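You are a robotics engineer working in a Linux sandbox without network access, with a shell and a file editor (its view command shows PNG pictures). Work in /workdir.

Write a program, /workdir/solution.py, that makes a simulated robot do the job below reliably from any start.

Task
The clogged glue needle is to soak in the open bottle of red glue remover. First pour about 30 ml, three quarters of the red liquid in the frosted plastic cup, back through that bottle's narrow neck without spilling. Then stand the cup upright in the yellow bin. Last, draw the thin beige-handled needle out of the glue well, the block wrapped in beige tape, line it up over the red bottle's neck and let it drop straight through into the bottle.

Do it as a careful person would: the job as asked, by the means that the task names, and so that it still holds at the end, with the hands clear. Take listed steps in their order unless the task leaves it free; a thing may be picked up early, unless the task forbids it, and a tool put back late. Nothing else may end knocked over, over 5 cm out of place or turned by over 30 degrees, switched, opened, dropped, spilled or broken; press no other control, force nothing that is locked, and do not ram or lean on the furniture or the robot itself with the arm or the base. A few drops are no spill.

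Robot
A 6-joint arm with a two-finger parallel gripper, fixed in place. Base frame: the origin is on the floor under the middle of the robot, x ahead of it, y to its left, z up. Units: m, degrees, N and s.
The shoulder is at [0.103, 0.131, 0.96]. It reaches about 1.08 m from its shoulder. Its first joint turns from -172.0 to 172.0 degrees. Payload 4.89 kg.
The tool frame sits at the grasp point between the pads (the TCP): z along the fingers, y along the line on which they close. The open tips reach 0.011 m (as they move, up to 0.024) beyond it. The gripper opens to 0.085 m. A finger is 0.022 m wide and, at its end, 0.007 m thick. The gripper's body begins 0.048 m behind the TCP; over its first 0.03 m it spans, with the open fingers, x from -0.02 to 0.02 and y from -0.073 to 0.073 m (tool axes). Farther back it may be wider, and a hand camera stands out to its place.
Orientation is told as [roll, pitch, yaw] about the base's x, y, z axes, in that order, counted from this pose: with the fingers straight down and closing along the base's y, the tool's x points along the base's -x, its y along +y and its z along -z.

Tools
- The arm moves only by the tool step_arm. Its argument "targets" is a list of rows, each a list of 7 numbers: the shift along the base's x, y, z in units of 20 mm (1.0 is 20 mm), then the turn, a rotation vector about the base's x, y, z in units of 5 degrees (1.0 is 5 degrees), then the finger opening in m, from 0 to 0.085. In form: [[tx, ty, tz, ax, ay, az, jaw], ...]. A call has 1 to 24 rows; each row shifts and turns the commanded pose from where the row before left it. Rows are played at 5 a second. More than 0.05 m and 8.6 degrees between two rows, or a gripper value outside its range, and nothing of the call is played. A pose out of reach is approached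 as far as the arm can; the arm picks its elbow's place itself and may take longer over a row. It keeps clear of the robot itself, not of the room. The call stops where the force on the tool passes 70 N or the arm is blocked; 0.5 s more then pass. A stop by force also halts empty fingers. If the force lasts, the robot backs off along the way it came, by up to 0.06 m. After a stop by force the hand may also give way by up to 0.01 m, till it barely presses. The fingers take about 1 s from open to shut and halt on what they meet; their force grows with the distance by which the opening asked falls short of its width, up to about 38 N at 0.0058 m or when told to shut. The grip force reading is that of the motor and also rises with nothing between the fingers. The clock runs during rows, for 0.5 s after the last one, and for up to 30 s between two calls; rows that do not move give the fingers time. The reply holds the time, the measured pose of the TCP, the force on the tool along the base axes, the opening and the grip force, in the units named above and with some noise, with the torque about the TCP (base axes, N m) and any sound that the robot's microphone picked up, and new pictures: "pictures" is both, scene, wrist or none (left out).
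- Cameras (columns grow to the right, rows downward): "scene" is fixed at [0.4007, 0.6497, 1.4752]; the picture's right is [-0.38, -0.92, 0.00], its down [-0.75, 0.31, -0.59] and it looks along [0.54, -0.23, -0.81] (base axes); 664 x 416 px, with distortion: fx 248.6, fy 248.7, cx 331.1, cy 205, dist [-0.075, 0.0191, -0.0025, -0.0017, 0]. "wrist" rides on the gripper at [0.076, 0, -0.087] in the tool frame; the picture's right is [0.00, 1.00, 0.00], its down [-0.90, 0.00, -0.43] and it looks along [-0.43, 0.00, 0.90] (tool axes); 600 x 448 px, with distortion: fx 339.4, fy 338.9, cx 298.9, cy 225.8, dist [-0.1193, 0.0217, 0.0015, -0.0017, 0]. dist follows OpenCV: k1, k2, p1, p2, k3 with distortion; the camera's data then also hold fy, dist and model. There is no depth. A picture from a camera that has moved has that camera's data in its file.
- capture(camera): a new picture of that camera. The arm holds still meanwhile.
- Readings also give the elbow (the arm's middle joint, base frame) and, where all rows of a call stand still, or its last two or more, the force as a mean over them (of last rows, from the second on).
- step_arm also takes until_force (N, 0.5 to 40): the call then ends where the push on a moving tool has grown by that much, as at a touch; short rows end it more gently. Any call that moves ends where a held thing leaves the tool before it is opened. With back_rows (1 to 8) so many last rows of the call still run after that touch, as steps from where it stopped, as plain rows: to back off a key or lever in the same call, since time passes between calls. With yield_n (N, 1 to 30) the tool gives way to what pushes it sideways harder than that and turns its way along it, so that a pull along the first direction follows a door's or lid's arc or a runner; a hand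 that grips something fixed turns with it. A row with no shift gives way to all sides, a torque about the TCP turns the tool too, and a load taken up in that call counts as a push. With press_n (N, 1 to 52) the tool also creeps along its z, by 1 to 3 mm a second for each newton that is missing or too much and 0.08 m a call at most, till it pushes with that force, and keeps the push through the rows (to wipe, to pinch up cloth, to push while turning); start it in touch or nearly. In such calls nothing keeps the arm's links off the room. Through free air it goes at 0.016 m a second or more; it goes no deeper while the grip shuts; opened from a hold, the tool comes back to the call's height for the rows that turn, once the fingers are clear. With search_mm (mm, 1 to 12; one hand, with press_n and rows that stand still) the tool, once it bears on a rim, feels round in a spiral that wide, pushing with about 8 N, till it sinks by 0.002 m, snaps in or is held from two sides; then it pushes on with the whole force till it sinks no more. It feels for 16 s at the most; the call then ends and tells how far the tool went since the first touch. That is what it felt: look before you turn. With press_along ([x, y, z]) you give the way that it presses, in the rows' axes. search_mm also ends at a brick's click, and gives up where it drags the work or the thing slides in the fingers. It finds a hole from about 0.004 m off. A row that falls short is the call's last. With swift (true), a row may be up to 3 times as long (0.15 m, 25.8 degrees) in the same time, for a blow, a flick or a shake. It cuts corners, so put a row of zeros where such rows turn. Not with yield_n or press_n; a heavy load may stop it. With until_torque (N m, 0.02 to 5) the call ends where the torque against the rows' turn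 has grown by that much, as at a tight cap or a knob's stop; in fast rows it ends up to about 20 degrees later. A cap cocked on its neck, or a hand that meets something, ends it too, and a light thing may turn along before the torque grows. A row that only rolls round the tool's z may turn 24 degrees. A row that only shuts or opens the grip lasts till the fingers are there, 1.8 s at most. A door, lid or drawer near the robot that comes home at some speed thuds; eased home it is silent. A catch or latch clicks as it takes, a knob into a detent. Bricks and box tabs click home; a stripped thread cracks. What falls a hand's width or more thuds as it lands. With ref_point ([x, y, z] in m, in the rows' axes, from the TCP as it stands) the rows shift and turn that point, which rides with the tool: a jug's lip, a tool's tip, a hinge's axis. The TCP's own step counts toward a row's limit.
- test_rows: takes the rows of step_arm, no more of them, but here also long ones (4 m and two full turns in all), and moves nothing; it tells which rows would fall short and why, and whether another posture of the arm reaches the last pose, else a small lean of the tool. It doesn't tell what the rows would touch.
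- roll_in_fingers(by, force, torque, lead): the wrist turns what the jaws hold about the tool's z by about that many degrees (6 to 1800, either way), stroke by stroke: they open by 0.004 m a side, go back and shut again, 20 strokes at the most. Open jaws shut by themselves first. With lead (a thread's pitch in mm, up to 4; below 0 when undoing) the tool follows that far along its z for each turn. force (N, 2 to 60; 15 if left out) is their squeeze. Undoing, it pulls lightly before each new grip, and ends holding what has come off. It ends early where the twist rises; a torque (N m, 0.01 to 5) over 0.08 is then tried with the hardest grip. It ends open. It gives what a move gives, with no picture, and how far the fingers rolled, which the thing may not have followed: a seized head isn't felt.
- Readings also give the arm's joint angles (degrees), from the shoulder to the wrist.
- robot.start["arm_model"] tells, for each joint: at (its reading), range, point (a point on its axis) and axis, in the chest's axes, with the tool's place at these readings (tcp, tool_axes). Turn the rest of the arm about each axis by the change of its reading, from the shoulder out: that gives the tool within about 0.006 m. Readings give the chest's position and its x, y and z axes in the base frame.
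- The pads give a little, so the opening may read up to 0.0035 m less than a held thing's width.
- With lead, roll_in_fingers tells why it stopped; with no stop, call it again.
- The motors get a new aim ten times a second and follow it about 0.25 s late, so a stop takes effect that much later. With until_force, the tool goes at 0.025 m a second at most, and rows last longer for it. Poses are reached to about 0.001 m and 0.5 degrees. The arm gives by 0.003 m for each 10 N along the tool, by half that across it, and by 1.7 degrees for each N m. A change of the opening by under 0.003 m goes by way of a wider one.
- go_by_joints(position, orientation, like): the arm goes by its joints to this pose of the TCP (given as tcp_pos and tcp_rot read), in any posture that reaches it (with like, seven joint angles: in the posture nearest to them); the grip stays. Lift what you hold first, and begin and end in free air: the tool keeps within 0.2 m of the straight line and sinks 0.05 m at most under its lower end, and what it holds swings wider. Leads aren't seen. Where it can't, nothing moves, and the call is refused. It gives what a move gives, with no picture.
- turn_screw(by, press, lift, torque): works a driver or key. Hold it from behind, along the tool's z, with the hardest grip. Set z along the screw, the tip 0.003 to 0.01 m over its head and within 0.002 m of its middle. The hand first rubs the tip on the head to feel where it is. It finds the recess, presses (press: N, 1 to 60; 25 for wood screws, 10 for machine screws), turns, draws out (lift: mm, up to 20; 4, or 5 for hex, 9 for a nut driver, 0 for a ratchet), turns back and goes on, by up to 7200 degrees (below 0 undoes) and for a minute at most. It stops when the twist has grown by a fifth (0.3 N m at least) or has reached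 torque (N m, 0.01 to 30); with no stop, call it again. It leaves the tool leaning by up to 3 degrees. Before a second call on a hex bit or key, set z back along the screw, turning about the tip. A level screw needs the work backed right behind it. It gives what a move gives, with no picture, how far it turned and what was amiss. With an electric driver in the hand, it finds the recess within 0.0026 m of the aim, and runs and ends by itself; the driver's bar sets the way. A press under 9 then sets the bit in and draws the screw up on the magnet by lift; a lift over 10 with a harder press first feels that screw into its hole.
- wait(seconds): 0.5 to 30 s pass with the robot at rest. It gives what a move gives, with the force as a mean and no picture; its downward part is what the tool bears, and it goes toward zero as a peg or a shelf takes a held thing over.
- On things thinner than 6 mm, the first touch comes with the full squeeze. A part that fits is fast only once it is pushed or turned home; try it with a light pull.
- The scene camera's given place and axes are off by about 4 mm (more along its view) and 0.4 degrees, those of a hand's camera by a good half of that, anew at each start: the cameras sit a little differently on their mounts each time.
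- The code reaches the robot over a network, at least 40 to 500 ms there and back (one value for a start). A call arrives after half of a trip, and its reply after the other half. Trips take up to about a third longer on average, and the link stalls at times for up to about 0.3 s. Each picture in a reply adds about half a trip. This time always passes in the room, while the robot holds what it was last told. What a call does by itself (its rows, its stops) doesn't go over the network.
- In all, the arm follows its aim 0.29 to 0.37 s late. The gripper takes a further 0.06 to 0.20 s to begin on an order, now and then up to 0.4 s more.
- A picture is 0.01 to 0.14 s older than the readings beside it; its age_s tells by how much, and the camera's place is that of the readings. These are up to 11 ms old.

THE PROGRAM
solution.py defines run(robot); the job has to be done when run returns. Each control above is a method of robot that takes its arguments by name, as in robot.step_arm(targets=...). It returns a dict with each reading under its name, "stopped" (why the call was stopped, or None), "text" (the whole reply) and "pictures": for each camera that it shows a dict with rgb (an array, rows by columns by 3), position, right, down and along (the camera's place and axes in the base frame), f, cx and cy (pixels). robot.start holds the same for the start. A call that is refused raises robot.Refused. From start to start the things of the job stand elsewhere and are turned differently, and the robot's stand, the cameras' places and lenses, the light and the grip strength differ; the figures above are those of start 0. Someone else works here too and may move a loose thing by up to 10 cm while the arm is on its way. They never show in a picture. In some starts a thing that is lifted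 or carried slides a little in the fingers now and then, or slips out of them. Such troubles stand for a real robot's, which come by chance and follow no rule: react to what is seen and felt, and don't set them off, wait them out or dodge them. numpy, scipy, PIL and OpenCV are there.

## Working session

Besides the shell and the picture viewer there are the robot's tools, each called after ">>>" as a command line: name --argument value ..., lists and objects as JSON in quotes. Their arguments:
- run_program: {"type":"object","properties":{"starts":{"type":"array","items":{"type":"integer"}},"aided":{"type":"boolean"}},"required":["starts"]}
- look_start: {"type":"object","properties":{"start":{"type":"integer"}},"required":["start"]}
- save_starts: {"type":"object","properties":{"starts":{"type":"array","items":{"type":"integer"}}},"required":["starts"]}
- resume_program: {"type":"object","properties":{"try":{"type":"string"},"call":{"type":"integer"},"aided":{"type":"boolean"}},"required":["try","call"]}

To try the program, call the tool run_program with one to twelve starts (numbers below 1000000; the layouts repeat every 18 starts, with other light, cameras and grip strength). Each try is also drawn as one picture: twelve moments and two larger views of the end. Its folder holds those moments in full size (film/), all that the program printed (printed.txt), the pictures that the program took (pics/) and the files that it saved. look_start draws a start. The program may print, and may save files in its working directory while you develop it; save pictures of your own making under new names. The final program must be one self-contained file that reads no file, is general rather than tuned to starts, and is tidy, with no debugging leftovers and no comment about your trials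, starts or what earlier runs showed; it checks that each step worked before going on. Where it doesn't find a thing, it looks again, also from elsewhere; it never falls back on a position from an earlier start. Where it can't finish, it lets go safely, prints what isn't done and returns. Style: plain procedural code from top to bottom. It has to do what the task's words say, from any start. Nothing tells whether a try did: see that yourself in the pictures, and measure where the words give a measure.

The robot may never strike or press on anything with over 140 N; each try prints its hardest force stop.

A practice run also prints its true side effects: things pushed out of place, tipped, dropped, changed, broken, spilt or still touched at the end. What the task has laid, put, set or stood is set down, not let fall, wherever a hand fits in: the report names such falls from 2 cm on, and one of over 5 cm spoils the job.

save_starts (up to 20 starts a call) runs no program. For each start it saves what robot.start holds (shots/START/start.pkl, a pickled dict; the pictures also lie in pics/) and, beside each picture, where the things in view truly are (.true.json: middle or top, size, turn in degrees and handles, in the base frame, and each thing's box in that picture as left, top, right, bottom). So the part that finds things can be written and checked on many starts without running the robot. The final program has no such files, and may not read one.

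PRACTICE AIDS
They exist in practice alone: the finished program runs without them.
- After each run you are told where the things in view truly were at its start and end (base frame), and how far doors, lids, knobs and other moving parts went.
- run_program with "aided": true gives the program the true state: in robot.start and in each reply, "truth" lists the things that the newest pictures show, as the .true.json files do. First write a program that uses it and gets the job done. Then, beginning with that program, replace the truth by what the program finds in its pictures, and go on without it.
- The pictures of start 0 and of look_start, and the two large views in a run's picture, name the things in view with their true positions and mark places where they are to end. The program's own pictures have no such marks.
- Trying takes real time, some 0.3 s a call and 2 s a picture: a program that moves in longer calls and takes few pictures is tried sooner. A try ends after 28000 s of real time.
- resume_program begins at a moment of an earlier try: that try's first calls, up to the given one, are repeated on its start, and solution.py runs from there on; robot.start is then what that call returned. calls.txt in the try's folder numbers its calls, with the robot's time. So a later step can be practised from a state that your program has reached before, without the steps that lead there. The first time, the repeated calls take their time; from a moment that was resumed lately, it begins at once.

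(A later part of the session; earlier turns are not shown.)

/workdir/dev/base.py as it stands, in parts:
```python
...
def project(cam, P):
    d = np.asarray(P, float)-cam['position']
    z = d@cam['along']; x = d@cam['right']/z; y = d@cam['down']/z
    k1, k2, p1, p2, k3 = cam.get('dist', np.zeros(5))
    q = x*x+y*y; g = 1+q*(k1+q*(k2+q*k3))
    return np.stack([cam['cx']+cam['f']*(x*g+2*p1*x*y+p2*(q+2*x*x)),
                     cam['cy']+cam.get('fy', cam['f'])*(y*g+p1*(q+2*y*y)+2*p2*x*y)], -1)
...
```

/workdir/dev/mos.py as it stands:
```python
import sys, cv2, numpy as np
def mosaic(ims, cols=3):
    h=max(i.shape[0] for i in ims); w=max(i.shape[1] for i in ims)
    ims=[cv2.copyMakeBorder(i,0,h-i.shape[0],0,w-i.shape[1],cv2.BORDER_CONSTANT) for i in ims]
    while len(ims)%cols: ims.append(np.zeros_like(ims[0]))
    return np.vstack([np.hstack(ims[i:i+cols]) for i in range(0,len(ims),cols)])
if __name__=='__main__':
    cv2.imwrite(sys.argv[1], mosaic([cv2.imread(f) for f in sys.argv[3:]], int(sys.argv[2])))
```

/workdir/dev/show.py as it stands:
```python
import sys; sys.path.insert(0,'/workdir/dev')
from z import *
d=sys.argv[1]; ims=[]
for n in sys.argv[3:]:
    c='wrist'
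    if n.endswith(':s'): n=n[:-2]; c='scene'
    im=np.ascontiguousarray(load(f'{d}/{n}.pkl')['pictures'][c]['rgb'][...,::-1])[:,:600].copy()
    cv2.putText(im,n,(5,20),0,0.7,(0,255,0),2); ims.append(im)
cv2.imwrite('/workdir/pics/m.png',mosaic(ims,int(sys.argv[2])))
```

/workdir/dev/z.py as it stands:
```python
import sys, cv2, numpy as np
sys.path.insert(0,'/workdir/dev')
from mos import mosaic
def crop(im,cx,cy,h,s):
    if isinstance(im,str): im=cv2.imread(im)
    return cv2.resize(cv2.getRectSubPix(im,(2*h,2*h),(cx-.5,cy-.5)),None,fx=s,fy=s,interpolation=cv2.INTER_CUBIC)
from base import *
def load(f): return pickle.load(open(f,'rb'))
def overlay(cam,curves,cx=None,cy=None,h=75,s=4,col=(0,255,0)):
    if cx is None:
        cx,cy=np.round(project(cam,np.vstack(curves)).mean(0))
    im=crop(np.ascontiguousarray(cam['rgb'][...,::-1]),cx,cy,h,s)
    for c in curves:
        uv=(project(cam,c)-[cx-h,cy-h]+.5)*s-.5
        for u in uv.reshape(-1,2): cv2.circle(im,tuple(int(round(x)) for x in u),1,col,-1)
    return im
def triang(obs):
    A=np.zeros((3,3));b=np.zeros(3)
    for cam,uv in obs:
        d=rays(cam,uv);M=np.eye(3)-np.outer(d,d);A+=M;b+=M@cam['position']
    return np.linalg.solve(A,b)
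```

>>> run_program --starts '[4,5,7,8,10,11,12,13,14,15,16,17]' --aided true

```text
start 4: the program ran to its end; ended at 107 s after 37 calls; force stops 0; side effects: none; picture: runs/013_start4/film.png
truly, at the start (base frame, m): frosted plastic cup middle [0.394, 0.763, 0.793], turned 0.0 degrees; glue remover bottle middle [0.57, 0.74, 0.816], turned -131.0 degrees; reject bin top [0.843, 0.258, 0.754], turned -23.0 degrees; glue needle middle [0.512, 0.52, 0.788], turned -44.0 degrees
truly, at the end (base frame, m): frosted plastic cup middle [0.849, 0.272, 0.797], turned 27.0 degrees; glue remover bottle middle [0.57, 0.74, 0.816], turned -131.0 degrees; lid middle [0.619, 0.617, 0.868], turned 115.0 degrees; glue bottle middle [0.619, 0.617, 0.811], turned 115.0 degrees; lid middle [0.565, 0.849, 0.758], turned -45.0 degrees; domed cream lid middle [0.689, 0.561, 0.779], turned -45.0 degrees; bag of spare wheels middle [0.735, 0.62, 0.754]; taped glue well middle [0.514, 0.514, 0.769], turned -45.0 degrees; wheel dish middle [0.627, 0.515, 0.757], turned -45.0 degrees; black dipping cap middle [0.46, 0.493, 0.754], turned -45.0 degrees; plate dish middle [0.611, 0.422, 0.757], turned -45.0 degrees; hook dish middle [0.512, 0.424, 0.757], turned -45.0 degrees; taped flap dish middle [0.739, 0.466, 0.756], turned -45.0 degrees; tank hull middle [0.244, 0.734, 0.759], turned 35.0 degrees; tank hull middle [0.366, 0.463, 0.762], turned -58.0 degrees
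truly, parts that move: tweezer arm turns from 0 (shut) to 6 (open) degrees: -0 at the start, -0 to -0 on the way, -0 at the end; counting scale tare button slides from 0 (shut) to 2 (open) mm: -0 at the start, -0 to -0 on the way, -0 at the end
STOP stopped in row 12: the force on the tool chan

start 5: the program crashed; ended at 100 s after 34 calls; force stops 0; side effects: none; picture: runs/013_start5/film.png
truly, at the start (base frame, m): frosted plastic cup middle [0.293, 0.813, 0.793], turned 26.0 degrees; glue remover bottle middle [0.25, 0.602, 0.816], turned 139.0 degrees; glue needle middle [0.441, 0.52, 0.788], turned -44.0 degrees
truly, at the end (base frame, m): frosted plastic cup middle [0.736, 0.23, 0.797], turned -14.0 degrees; glue remover bottle middle [0.25, 0.602, 0.816], turned 139.0 degrees; glue needle middle [0.465, 0.547, 0.764], turned -10.0 degrees; taped glue well middle [0.443, 0.515, 0.769], turned -44.0 degrees; lid middle [0.548, 0.617, 0.868], turned 115.0 degrees; spare wheel middle [0.517, 0.542, 0.751], turned -45.0 degrees; black dipping cap middle [0.389, 0.493, 0.754], turned -45.0 degrees; tow hook middle [0.439, 0.455, 0.754], turned -6.0 degrees; hatch cover middle [0.529, 0.507, 0.752], turned -45.0 degrees; tow hook middle [0.448, 0.453, 0.754], turned 46.0 degrees; hatch cover middle [0.534, 0.52, 0.752], turned -5.0 degrees; tow hook middle [0.454, 0.452, 0.754], turned -58.0 degrees; hatch cover middle [0.517, 0.486, 0.751], turned 15.0 degrees; tow hook middle [0.454, 0.452, 0.752], turned -150.0 degrees; tow hook middle [0.442, 0.45, 0.754], turned 5.0 degrees; glue bottle middle [0.548, 0.617, 0.811], turned 115.0 degrees
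truly, parts that move: dial turns from 0 (shut) to 355 (open) degrees: 0 at the start, 0 to 0 on the way, 0 at the end; tweezer arm turns from 0 (shut) to 6 (open) degrees: -0 at the start, -0 to -0 on the way, -0 at the end
STOP stopped in row 11: the force on the tool chan
n6 99.1 w 0.0 26.3 [10. -2. 99.] 111 heard: thud
STOP stopped in row 1: the held thing left the too
Traceback (most recent call last):
  File "solution.py", line 246, in run
    see('n8',mv(neck+UP*0.1,az,120,pics='wrist',rest=1),N)
             ~~^^^^^^^^^^^^^^^^^^^^^^^^^^^^^^^^^^^^^^^^
  File "solution.py", line 159, in mv
    return play(L, **kw)
  File "solution.py", line 90, in play
    r = S['robot'].step_arm(targets=rows[:24], **k)
Refused: row 1 steps farther than a row can; nothing moved

start 7: the program ran to its end; ended at 112 s after 38 calls; force stops 0; side effects: none; picture: runs/013_start7/film.png
truly, at the start (base frame, m): frosted plastic cup middle [0.387, 0.627, 0.793], turned 104.0 degrees; glue remover bottle middle [0.538, 0.86, 0.816], turned 27.0 degrees
truly, at the end (base frame, m): frosted plastic cup middle [0.858, 0.198, 0.797], turned -86.0 degrees; glue remover bottle middle [0.538, 0.86, 0.816], turned 27.0 degrees; lid middle [0.636, 0.849, 0.758], turned -45.0 degrees; lid middle [0.689, 0.617, 0.868], turned 115.0 degrees; glue bottle middle [0.689, 0.617, 0.811], turned 115.0 degrees; tank hull middle [0.314, 0.734, 0.759], turned 35.0 degrees; taped glue well middle [0.585, 0.514, 0.769], turned -45.0 degrees; domed cream lid middle [0.76, 0.561, 0.779], turned -45.0 degrees; bag of spare wheels middle [0.805, 0.62, 0.754]; hand cream pot middle [0.76, 0.561, 0.759], turned -45.0 degrees; black dipping cap middle [0.531, 0.493, 0.754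], turned -45.0 degrees; wheel dish middle [0.697, 0.515, 0.757], turned -45.0 degrees
truly, parts that move: tweezer arm turns from 0 (shut) to 6 (open) degrees: -0 at the start, -0 to -0 on the way, -0 at the end; dial turns from 0 (shut) to 355 (open) degrees: 0 at the start, 0 to 0 on the way, 0 at the end; counting scale tare button slides from 0 (shut) to 2 (open) mm: -0 at the start, -0 to -0 on the way, -0 at the end
STOP stopped in row 12: the force on the tool chan

start 8: the program ran to its end; ended at 124 s after 35 calls; force stops 0; side effects: none; picture: runs/013_start8/film.png
truly, at the start (base frame, m): frosted plastic cup middle [0.324, 0.764, 0.793], turned 63.0 degrees; glue remover bottle middle [0.45, 0.774, 0.816], turned -147.0 degrees; reject bin top [0.742, 0.119, 0.754], turned -139.0 degrees; glue needle middle [0.476, 0.485, 0.788], turned -44.0 degrees; lid middle [0.583, 0.582, 0.868], turned 115.0 degrees; hook dish middle [0.476, 0.388, 0.757], turned -45.0 degrees; steel tweezers middle [0.417, 0.332, 0.757], turned 123.0 degrees; tweezer arm middle [0.41, 0.329, 0.757], turned to -0.0 degrees (shut 0.0, open 6.0); plate dish middle [0.575, 0.387, 0.757], turned -45.0 degrees; taped glue well middle [0.479, 0.479, 0.769], turned -45.0 degrees; black dipping cap middle [0.424, 0.458, 0.754], turned -45.0 degrees; tank hull middle [0.331, 0.427, 0.762], turned -58.0 degrees; hatch dish middle [0.605, 0.294, 0.757], turned -45.0 degrees; glue bottle middle [0.583, 0.582, 0.811], turned 115.0 degrees; wheel dish middle [0.591, 0.48, 0.757], turned -45.0 degrees; spare wheel middle [0.552, 0.507, 0.751], turned -45.0 degrees
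truly, at the end (base frame, m): glue remover bottle middle [0.45, 0.774, 0.816], turned -147.0 degrees; lid middle [0.53, 0.813, 0.758], turned -45.0 degrees; lid middle [0.583, 0.582, 0.868], turned 115.0 degrees; glue bottle middle [0.583, 0.582, 0.811], turned 115.0 degrees; tank hull middle [0.208, 0.699, 0.759], turned 35.0 degrees; taped glue well middle [0.478, 0.479, 0.769], turned -45.0 degrees; domed cream lid middle [0.654, 0.525, 0.779], turned -45.0 degrees; bag of spare wheels middle [0.699, 0.584, 0.754]; black dipping cap middle [0.424, 0.458, 0.754], turned -45.0 degrees; hair tie middle [0.655, 0.523, 0.752]; wheel dish middle [0.591, 0.48, 0.757], turned -45.0 degrees; tank hull middle [0.331, 0.427, 0.762], turned -58.0 degrees; hook dish middle [0.476, 0.388, 0.757], turned -45.0 degrees
truly, parts that move: tweezer arm turns from 0 (shut) to 6 (open) degrees: -0 at the start, -0 to -0 on the way, -0 at the end; dial turns from 0 (shut) to 355 (open) degrees: 0 at the start, 0 to 0 on the way, 0 at the end; counting scale tare button slides from 0 (shut) to 2 (open) mm: -0 at the start, -0 to -0 on the way, -0 at the end
STOP stopped in row 13: the force on the tool chan
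n6 106.2 w 0.004 21.3 [20. -0. 37.] 15

start 10: the program ran to its end; ended at 122 s after 36 calls; force stops 0; side effects: none; picture: runs/013_start10/film.png
truly, at the start (base frame, m): frosted plastic cup middle [0.387, 0.646, 0.793], turned 70.0 degrees; glue remover bottle middle [0.576, 0.702, 0.816], turned 119.0 degrees; glue needle middle [0.547, 0.556, 0.788], turned -44.0 degrees; tweezer arm middle [0.481, 0.4, 0.757], turned to -0.0 degrees (shut 0.0, open 6.0)
truly, at the end (base frame, m): frosted plastic cup middle [0.854, 0.242, 0.797], turned 153.0 degrees; glue remover bottle middle [0.576, 0.702, 0.816], turned 119.0 degrees; lid middle [0.654, 0.652, 0.868], turned 115.0 degrees; glue bottle middle [0.654, 0.652, 0.811], turned 115.0 degrees; domed cream lid middle [0.725, 0.596, 0.779], turned -45.0 degrees; hand cream pot middle [0.725, 0.596, 0.759], turned -45.0 degrees; lid middle [0.601, 0.884, 0.758], turned -45.0 degrees; wheel dish middle [0.662, 0.55, 0.757], turned -45.0 degrees; hair tie middle [0.726, 0.593, 0.752]; bag of spare wheels middle [0.77, 0.655, 0.754]; hook dish middle [0.547, 0.459, 0.757], turned -45.0 degrees; tank hull middle [0.402, 0.498, 0.762], turned -58.0 degrees; taped flap dish middle [0.775, 0.501, 0.756], turned -45.0 degrees; tank hull middle [0.279, 0.769, 0.759], turned 35.0 degrees; tweezer arm middle [0.481, 0.4, 0.757], turned to -0.0 degrees (shut 0.0, open 6.0); steel tweezers middle [0.488, 0.403, 0.757], turned 123.0 degrees
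truly, parts that move: tweezer arm turns from 0 (shut) to 6 (open) degrees: -0 at the start, -0 to -0 on the way, -0 at the end; counting scale tare button slides from 0 (shut) to 2 (open) mm: -0 at the start, -0 to -0 on the way, -0 at the end
l3 36.1 w 0.0667 21.5 [-4. -0. 20.] 28
l5 42.0 w 0.0667 20.2 [-2. -0. 18.] 56
STOP stopped in row 14: the force on the tool chan

start 11: the program ran to its end; ended at 108 s after 35 calls; force stops 0; side effects: none; picture: runs/013_start11/film.png
truly, at the start (base frame, m): frosted plastic cup middle [0.331, 0.691, 0.793], turned 178.0 degrees; glue remover bottle middle [0.387, 0.798, 0.816], turned -140.0 degrees; reject bin top [0.793, 0.233, 0.754], turned -141.0 degrees
truly, at the end (base frame, m): frosted plastic cup middle [0.801, 0.218, 0.797], turned 117.0 degrees; glue remover bottle middle [0.387, 0.798, 0.816], turned -140.0 degrees; lid middle [0.53, 0.884, 0.758], turned -45.0 degrees; tank hull middle [0.208, 0.769, 0.759], turned 35.0 degrees; glue bottle middle [0.583, 0.652, 0.811], turned 115.0 degrees; taped glue well middle [0.477, 0.55, 0.769], turned -45.0 degrees; black dipping cap middle [0.424, 0.529, 0.754], turned -45.0 degrees; tank hull middle [0.331, 0.498, 0.762], turned -58.0 degrees; domed cream lid middle [0.654, 0.596, 0.779], turned -45.0 degrees; wheel dish middle [0.591, 0.55, 0.757], turned -45.0 degrees; hair tie middle [0.655, 0.594, 0.752]; hook dish middle [0.476, 0.459, 0.757], turned -45.0 degrees
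truly, parts that move: tweezer arm turns from 0 (shut) to 6 (open) degrees: -0 at the start, -0 to -0 on the way, -0 at the end; counting scale tare button slides from 0 (shut) to 2 (open) mm: -0 at the start, -0 to -0 on the way, -0 at the end
b0 53.6 w 0.0668 24.0 [-6. -0. 20.] 2
STOP stopped in row 13: the force on the tool chan

start 12: the program ran to its end; ended at 105 s after 36 calls; force stops 0; side effects: none; picture: runs/013_start12/film.png
truly, at the start (base frame, m): frosted plastic cup middle [0.286, 0.633, 0.793], turned -28.0 degrees; glue remover bottle middle [0.377, 0.573, 0.816], turned 50.0 degrees; glue needle middle [0.512, 0.52, 0.788], turned -44.0 degrees; tank hull middle [0.366, 0.462, 0.762], turned -58.0 degrees; tweezer arm middle [0.446, 0.364, 0.757], turned to -0.0 degrees (shut 0.0, open 6.0); steel tweezers middle [0.453, 0.367, 0.757], turned 123.0 degrees
truly, at the end (base frame, m): frosted plastic cup middle [0.757, 0.134, 0.797], turned 21.0 degrees; glue remover bottle middle [0.377, 0.573, 0.816], turned 50.0 degrees; armour plate middle [0.394, 0.547, 0.751], turned 5.0 degrees; tank hull middle [0.366, 0.462, 0.762], turned -58.0 degrees; taped glue well middle [0.514, 0.515, 0.769], turned -45.0 degrees; black dipping cap middle [0.46, 0.493, 0.754], turned -45.0 degrees; lid middle [0.619, 0.617, 0.868], turned 115.0 degrees; tow hook middle [0.51, 0.455, 0.754], turned -6.0 degrees; tow hook middle [0.519, 0.453, 0.754], turned 46.0 degrees; tow hook middle [0.524, 0.452, 0.754], turned -58.0 degrees; tow hook middle [0.519, 0.448, 0.752], turned 17.0 degrees; tow hook middle [0.526, 0.446, 0.754], turned -76.0 degrees; hook dish middle [0.512, 0.424, 0.757], turned -45.0 degrees; glue bottle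 middle [0.619, 0.617, 0.811], turned 115.0 degrees; tow hook middle [0.534, 0.443, 0.754], turned 121.0 degrees; tank hull middle [0.244, 0.734, 0.759], turned 35.0 degrees
truly, parts that move: tweezer arm turns from 0 (shut) to 6 (open) degrees: -0 at the start, -0 to -0 on the way, -0 at the end; counting scale tare button slides from 0 (shut) to 2 (open) mm: -0 at the start, -0 to -0 on the way, -0 at the end
STOP stopped in row 11: the force on the tool chan

start 13: the program ran to its end; ended at 109 s after 37 calls; force stops 0; side effects: none; picture: runs/013_start13/film.png
truly, at the start (base frame, m): frosted plastic cup middle [0.44, 0.765, 0.793], turned -175.0 degrees; glue remover bottle middle [0.391, 0.853, 0.816], turned 129.0 degrees
truly, at the end (base frame, m): frosted plastic cup middle [0.87, 0.274, 0.797], turned -53.0 degrees; glue remover bottle middle [0.391, 0.853, 0.816], turned 129.0 degrees; tank hull middle [0.279, 0.769, 0.759], turned 35.0 degrees; lid middle [0.601, 0.884, 0.758], turned -45.0 degrees; lid middle [0.654, 0.652, 0.868], turned 115.0 degrees; glue bottle middle [0.654, 0.652, 0.811], turned 115.0 degrees; black dipping cap middle [0.495, 0.529, 0.754], turned -45.0 degrees; tank hull middle [0.401, 0.498, 0.762], turned -58.0 degrees
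truly, parts that move: tweezer arm turns from 0 (shut) to 6 (open) degrees: -0 at the start, -0 to -0 on the way, -0 at the end; dial turns from 0 (shut) to 355 (open) degrees: 0 at the start, 0 to 0 on the way, 0 at the end
STOP stopped in row 11: the force on the tool chan
n10 105.2 w 0.0037 38.4 [18. -0. 21.] 0

start 14: the program ran to its end; ended at 120 s after 37 calls; force stops 0; side effects: none; picture: runs/013_start14/film.png
truly, at the start (base frame, m): frosted plastic cup middle [0.337, 0.663, 0.793], turned 91.0 degrees; glue remover bottle middle [0.407, 0.849, 0.816], turned -49.0 degrees; reject bin top [0.836, 0.232, 0.754], turned -133.0 degrees; glue needle middle [0.512, 0.52, 0.788], turned -44.0 degrees; tweezer arm middle [0.446, 0.364, 0.757], turned to -0.0 degrees (shut 0.0, open 6.0); steel tweezers middle [0.453, 0.367, 0.757], turned 123.0 degrees; tank hull middle [0.366, 0.462, 0.762], turned -58.0 degrees; hook dish middle [0.512, 0.424, 0.757], turned -45.0 degrees; black dipping cap middle [0.46, 0.493, 0.754], turned -45.0 degrees; hatch dish middle [0.641, 0.329, 0.757], turned -45.0 degrees; taped glue well middle [0.514, 0.514, 0.769], turned -45.0 degrees; plate dish middle [0.611, 0.422, 0.757], turned -45.0 degrees
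truly, at the end (base frame, m): frosted plastic cup middle [0.848, 0.223, 0.797], turned -107.0 degrees; glue remover bottle middle [0.407, 0.849, 0.816], turned -49.0 degrees; reject bin top [0.836, 0.232, 0.754], turned -133.0 degrees; lid middle [0.566, 0.849, 0.758], turned -45.0 degrees; tank hull middle [0.244, 0.734, 0.759], turned 35.0 degrees; tank hull middle [0.366, 0.462, 0.762], turned -58.0 degrees
truly, parts that move: tweezer arm turns from 0 (shut) to 6 (open) degrees: -0 at the start, -0 to -0 on the way, -0 at the end; dial turns from 0 (shut) to 355 (open) degrees: 0 at the start, 0 to 0 on the way, 0 at the end; counting scale tare button slides from 0 (shut) to 2 (open) mm: -0 at the start, -0 to -0 on the way, -0 at the end
STOP stopped in row 11: the force on the tool chan

start 15: the program ran to its end; ended at 107 s after 37 calls; force stops 0; side effects: none; picture: runs/013_start15/film.png
truly, at the start (base frame, m): frosted plastic cup middle [0.412, 0.703, 0.793], turned -29.0 degrees; glue remover bottle middle [0.297, 0.605, 0.816], turned 151.0 degrees; reject bin top [0.835, 0.234, 0.754], turned 34.0 degrees; glue needle middle [0.477, 0.485, 0.788], turned -44.0 degrees; tweezer arm middle [0.411, 0.329, 0.757], turned to -0.0 degrees (shut 0.0, open 6.0); tank hull middle [0.331, 0.427, 0.762], turned -58.0 degrees; steel tweezers middle [0.417, 0.332, 0.757], turned 123.0 degrees; hook dish middle [0.477, 0.388, 0.757], turned -45.0 degrees; black dipping cap middle [0.425, 0.458, 0.754], turned -45.0 degrees; armour plate middle [0.359, 0.512, 0.751], turned 5.0 degrees; taped glue well middle [0.479, 0.479, 0.769], turned -45.0 degrees
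truly, at the end (base frame, m): frosted plastic cup middle [0.844, 0.222, 0.797], turned 100.0 degrees; glue remover bottle middle [0.297, 0.605, 0.816], turned 151.0 degrees; reject bin top [0.835, 0.234, 0.754], turned 34.0 degrees; tank hull middle [0.209, 0.699, 0.759], turned 35.0 degrees; taped glue well middle [0.479, 0.479, 0.769], turned -45.0 degrees; black dipping cap middle [0.425, 0.458, 0.754], turned -45.0 degrees; lid middle [0.584, 0.581, 0.868], turned 115.0 degrees; glue bottle middle [0.584, 0.581, 0.811], turned 115.0 degrees; spare wheel middle [0.552, 0.507, 0.751], turned -45.0 degrees; hook dish middle [0.477, 0.388, 0.757], turned -45.0 degrees; tweezer arm middle [0.411, 0.329, 0.757], turned to -0.0 degrees (shut 0.0, open 6.0); steel tweezers middle [0.417, 0.332, 0.757], turned 123.0 degrees; lid middle [0.53, 0.813, 0.758], turned -45.0 degrees; wheel dish middle [0.591, 0.479, 0.757], turned -45.0 degrees; domed cream lid middle [0.654, 0.525, 0.779], turned -45.0 degrees; plate dish middle [0.576, 0.387, 0.757], turned -45.0 degrees
truly, parts that move: tweezer arm turns from 0 (shut) to 6 (open) degrees: -0 at the start, -0 to -0 on the way, -0 at the end
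STOP stopped in row 11: the force on the tool chan

start 16: the program ran to its end; ended at 111 s after 36 calls; force stops 0; side effects: none; picture: runs/013_start16/film.png
truly, at the start (base frame, m): frosted plastic cup middle [0.471, 0.678, 0.793], turned 176.0 degrees; glue remover bottle middle [0.572, 0.823, 0.816], turned -78.0 degrees; reject bin top [0.93, 0.301, 0.754], turned -124.0 degrees; glue needle middle [0.547, 0.556, 0.788], turned -44.0 degrees
truly, at the end (base frame, m): frosted plastic cup middle [0.918, 0.311, 0.797], turned -45.0 degrees; glue remover bottle middle [0.572, 0.823, 0.816], turned -78.0 degrees; reject bin top [0.93, 0.301, 0.754], turned -124.0 degrees; lid middle [0.654, 0.652, 0.868], turned 115.0 degrees; lid middle [0.601, 0.884, 0.758], turned -45.0 degrees; glue bottle middle [0.654, 0.652, 0.811], turned 115.0 degrees; domed cream lid middle [0.725, 0.596, 0.779], turned -45.0 degrees; taped glue well middle [0.55, 0.55, 0.769], turned -44.0 degrees; bag of spare wheels middle [0.77, 0.655, 0.754]; hair tie middle [0.725, 0.594, 0.752]; wheel dish middle [0.662, 0.55, 0.757], turned -45.0 degrees; black dipping cap middle [0.495, 0.529, 0.754], turned -45.0 degrees; tank hull middle [0.401, 0.498, 0.762], turned -58.0 degrees; hook dish middle [0.547, 0.459, 0.757], turned -45.0 degrees; plate dish middle [0.646, 0.458, 0.757], turned -45.0 degrees
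truly, parts that move: tweezer arm turns from 0 (shut) to 6 (open) degrees: -0 at the start, -0 to -0 on the way, -0 at the end
b0 57.0 w 0.0661 22.1 [-7. -0. 19.] 2
STOP stopped in row 14: the force on the tool chan

start 17: the program ran to its end; ended at 113 s after 36 calls; force stops 0; side effects: none; picture: runs/013_start17/film.png
truly, at the start (base frame, m): frosted plastic cup middle [0.523, 0.69, 0.793], turned 37.0 degrees; glue remover bottle middle [0.507, 0.892, 0.816], turned -150.0 degrees; glue needle middle [0.547, 0.556, 0.788], turned -44.0 degrees
truly, at the end (base frame, m): glue remover bottle middle [0.507, 0.892, 0.816], turned -150.0 degrees; lid middle [0.601, 0.884, 0.758], turned -45.0 degrees; lid middle [0.654, 0.652, 0.868], turned 115.0 degrees; glue bottle middle [0.654, 0.652, 0.811], turned 115.0 degrees; taped glue well middle [0.548, 0.55, 0.769], turned -45.0 degrees; domed cream lid middle [0.725, 0.596, 0.779], turned -45.0 degrees; bag of spare wheels middle [0.77, 0.655, 0.754]; hand cream pot middle [0.725, 0.596, 0.759], turned -45.0 degrees; black dipping cap middle [0.495, 0.529, 0.754], turned -45.0 degrees; hair tie middle [0.725, 0.594, 0.752]; wheel dish middle [0.662, 0.55, 0.757], turned -45.0 degrees
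truly, parts that move: tweezer arm turns from 0 (shut) to 6 (open) degrees: -0 at the start, -0 to -0 on the way, -0 at the end; counting scale tare button slides from 0 (shut) to 2 (open) mm: -0 at the start, -0 to -0 on the way, -0 at the end
STOP stopped in row 12: the force on the tool chan
```

```bash
cd /workdir; python3 dev/show.py runs/013_start5 3 n4 n5 n6; cp pics/m.png pics/m1.png; python3 - <<'E'
import sys; sys.path.insert(0,'dev')
from z import *
import glob
r=load('runs/013_start5/n6.pkl'); print({k:v for k,v in r.items() if k not in('pictures','truth','text')})
D=sorted(glob.glob('runs/01[23]_start*'),key=lambda d:int(d.split('start')[1]))
for n in ('s1','l5'):
    cv2.imwrite(f'pics/{n}.png',mosaic([cv2.resize(load(f'{d}/{n}.pkl')['pictures']['wrist']['rgb'][...,::-1],None,fx=.66,fy=.66,interpolation=cv2.INTER_AREA) for d in D],5))
E
```

```text
{'stopped': None, 'clock': 99.1, 'tcp_pos': [0.4531, 0.5362, 0.8625], 'tcp_rot': [-0.1, -15.1, 50.0], 'force': [0.0, -0.1, -0.4], 'wrist_torque': [0.02, 0.01, 0.0], 'gripper_width': 0.0, 'gripper_force': 26.3, 'joint angles': [41.3, 28.2, 0.0, 104.2, 147.4, 87.8, -8.4], 'elbow': [0.2075, 0.1379, 1.336], "joints allow a turn about the tool's z of": [180.0, -160.0], 'chest position': [0.0, 0.0002, 0.9599], 'chest axes': [[1.0, 0.0, 0.0], [0.0, 1.0, 0.0], [0.0, 0.0, 1.0]], 'heard': 'thud'}
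```

View /workdir/pics/m1.png

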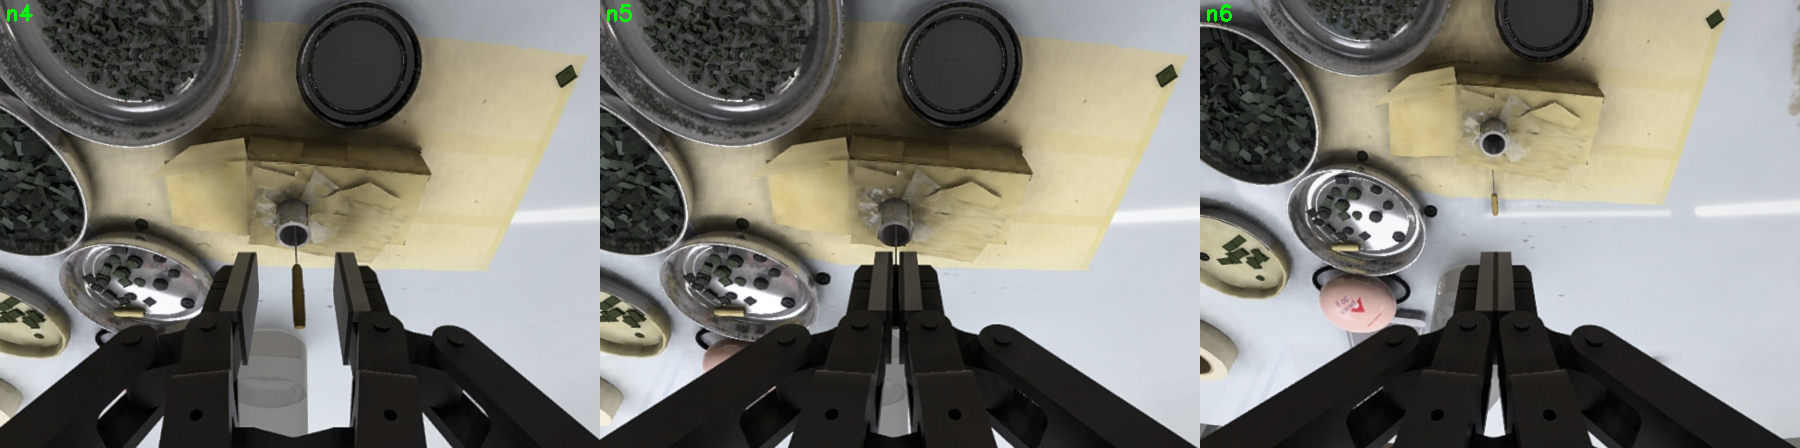

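View /workdir/pics/s1.png

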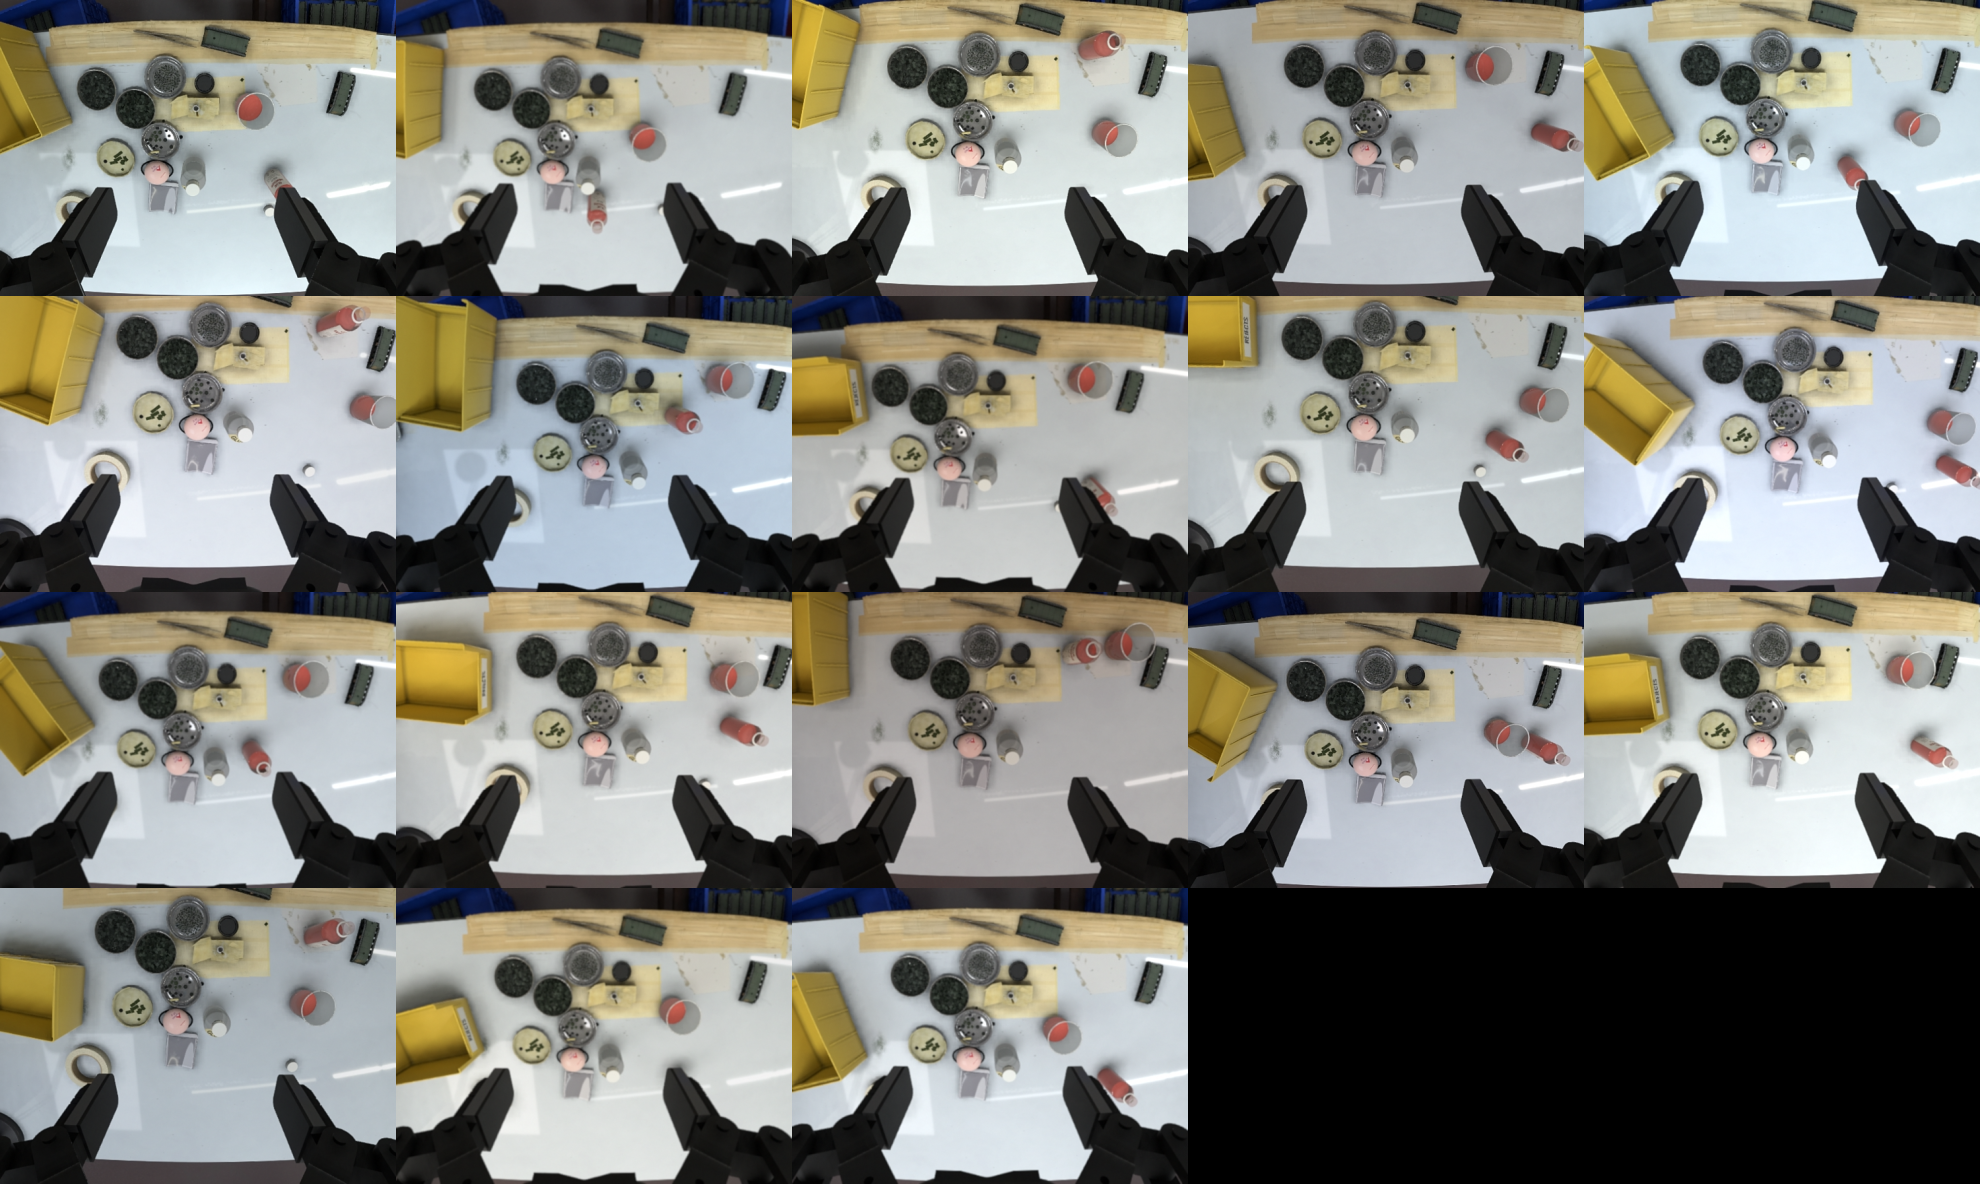

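View /workdir/pics/l5.png

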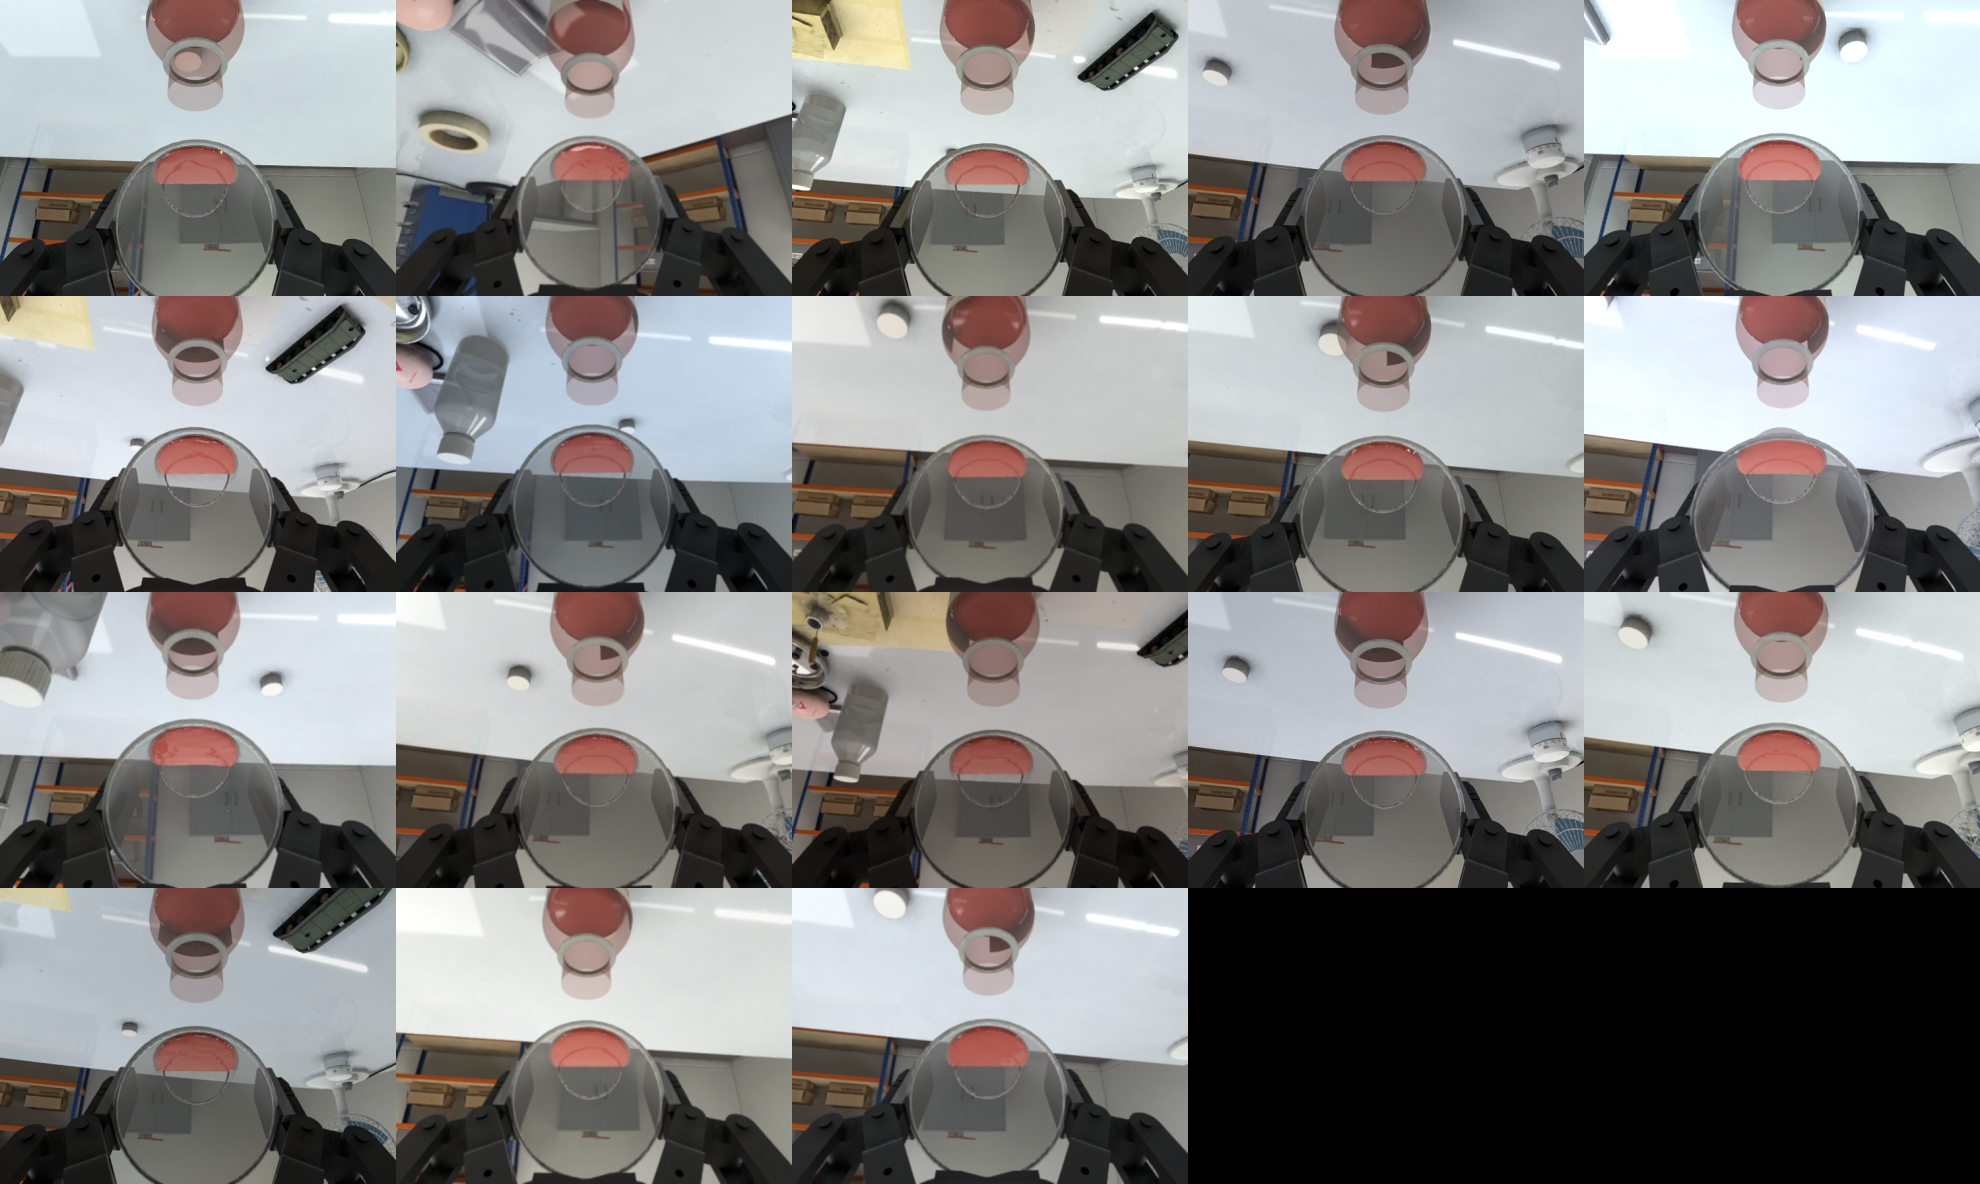

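```bash
cd /workdir; cat > dev/data.py <<'E'
import glob,pickle,numpy as np
D={int(d.split('start')[1]):d for d in glob.glob('/workdir/runs/01[23]_start*')}
D=dict(sorted(D.items()))
def get(s,n):
    try: return pickle.load(open(f'{D[s]}/{n}.pkl','rb'))
    except FileNotFoundError: return None
def true(r,name):
    for t in r.get('truth') or []:
        if t['name']==name: return t
CUPN='frosted plastic cup'; BOTN='glue remover bottle'; NDN='glue needle'
def tpos(s,name,views=('s0','s1','s2')):
    for n in views:
        t=true(get(s,n),name)
        if t: return np.array(t.get('centre') or t['top'])
E
python3 - <<'E'
import sys; sys.path.insert(0,'dev')
from z import *
from data import *
for s in (0,1,6,7,9,12):
    out=[]
    for n in 's0 s1 g1 l2 l5 b0 n2 n9'.split():
        im=get(s,n)['pictures']['wrist']['rgb'][::4,::4].reshape(-1,3).astype(float)
        m=im.min(1); w=np.median(im[m>np.percentile(m,70)],0)
        out.append(f"{w[1]:.0f},{w[0]/w[1]:.2f},{w[2]/w[1]:.2f}")
    print(s,' | '.join(out))
ims=[]
for s in (0,1,6,12):
    c=get(s,'s1')['pictures']['wrist']
    for nm,z in (('glue bottle',0.84),(NDN,0.79),(CUPN,0.8)):
        p=tpos(s,nm); p[2]=z; u=project(c,p); ims.append(crop(np.ascontiguousarray(c['rgb'][...,::-1]),u[0],u[1],40,4))
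    c=get(s,'s2')['pictures']['wrist']; p=tpos(s,BOTN); p[2]=.83; u=project(c,p); ims.append(crop(np.ascontiguousarray(c['rgb'][...,::-1]),u[0],u[1],40,4))
    c=get(s,'n0')['pictures']['wrist']; p=tpos(s,NDN); p[2]=.8; u=project(c,p); ims.append(crop(np.ascontiguousarray(c['rgb'][...,::-1]),u[0],u[1],40,4))
cv2.imwrite('pics/m.png',mosaic(ims,5))
E
```

```text
0 241,0.95,1.01 | 221,0.94,1.02 | 210,0.95,1.00 | 203,0.97,0.99 | 219,0.94,1.01 | 199,0.93,1.02 | 196,0.95,1.01 | 220,0.94,1.02
1 199,0.97,0.99 | 210,0.97,1.00 | 210,0.97,1.00 | 207,0.98,1.00 | 215,0.97,1.01 | 195,0.97,0.98 | 213,0.97,1.00 | 239,0.97,1.01
6 192,0.92,1.08 | 201,0.92,1.09 | 184,0.95,1.04 | 180,0.98,0.94 | 209,0.92,1.08 | 200,0.93,1.08 | 202,0.92,1.07 | 207,0.92,1.08
7 181,1.00,0.97 | 197,0.99,0.99 | 169,0.99,0.96 | 175,1.01,0.92 | 206,0.99,1.00 | 175,0.99,0.98 | 191,1.01,0.99 | 203,0.99,0.99
9 209,0.96,1.07 | 235,0.96,1.07 | 200,0.95,1.07 | 251,0.96,1.02 | 248,0.95,1.03 | 187,0.96,1.06 | 224,0.96,1.07 | 231,0.96,1.07
12 161,1.02,0.99 | 174,1.01,1.00 | 153,1.05,0.96 | 163,1.04,0.93 | 174,1.01,0.99 | 145,1.03,0.97 | 175,1.02,1.00 | 174,1.02,0.99
```

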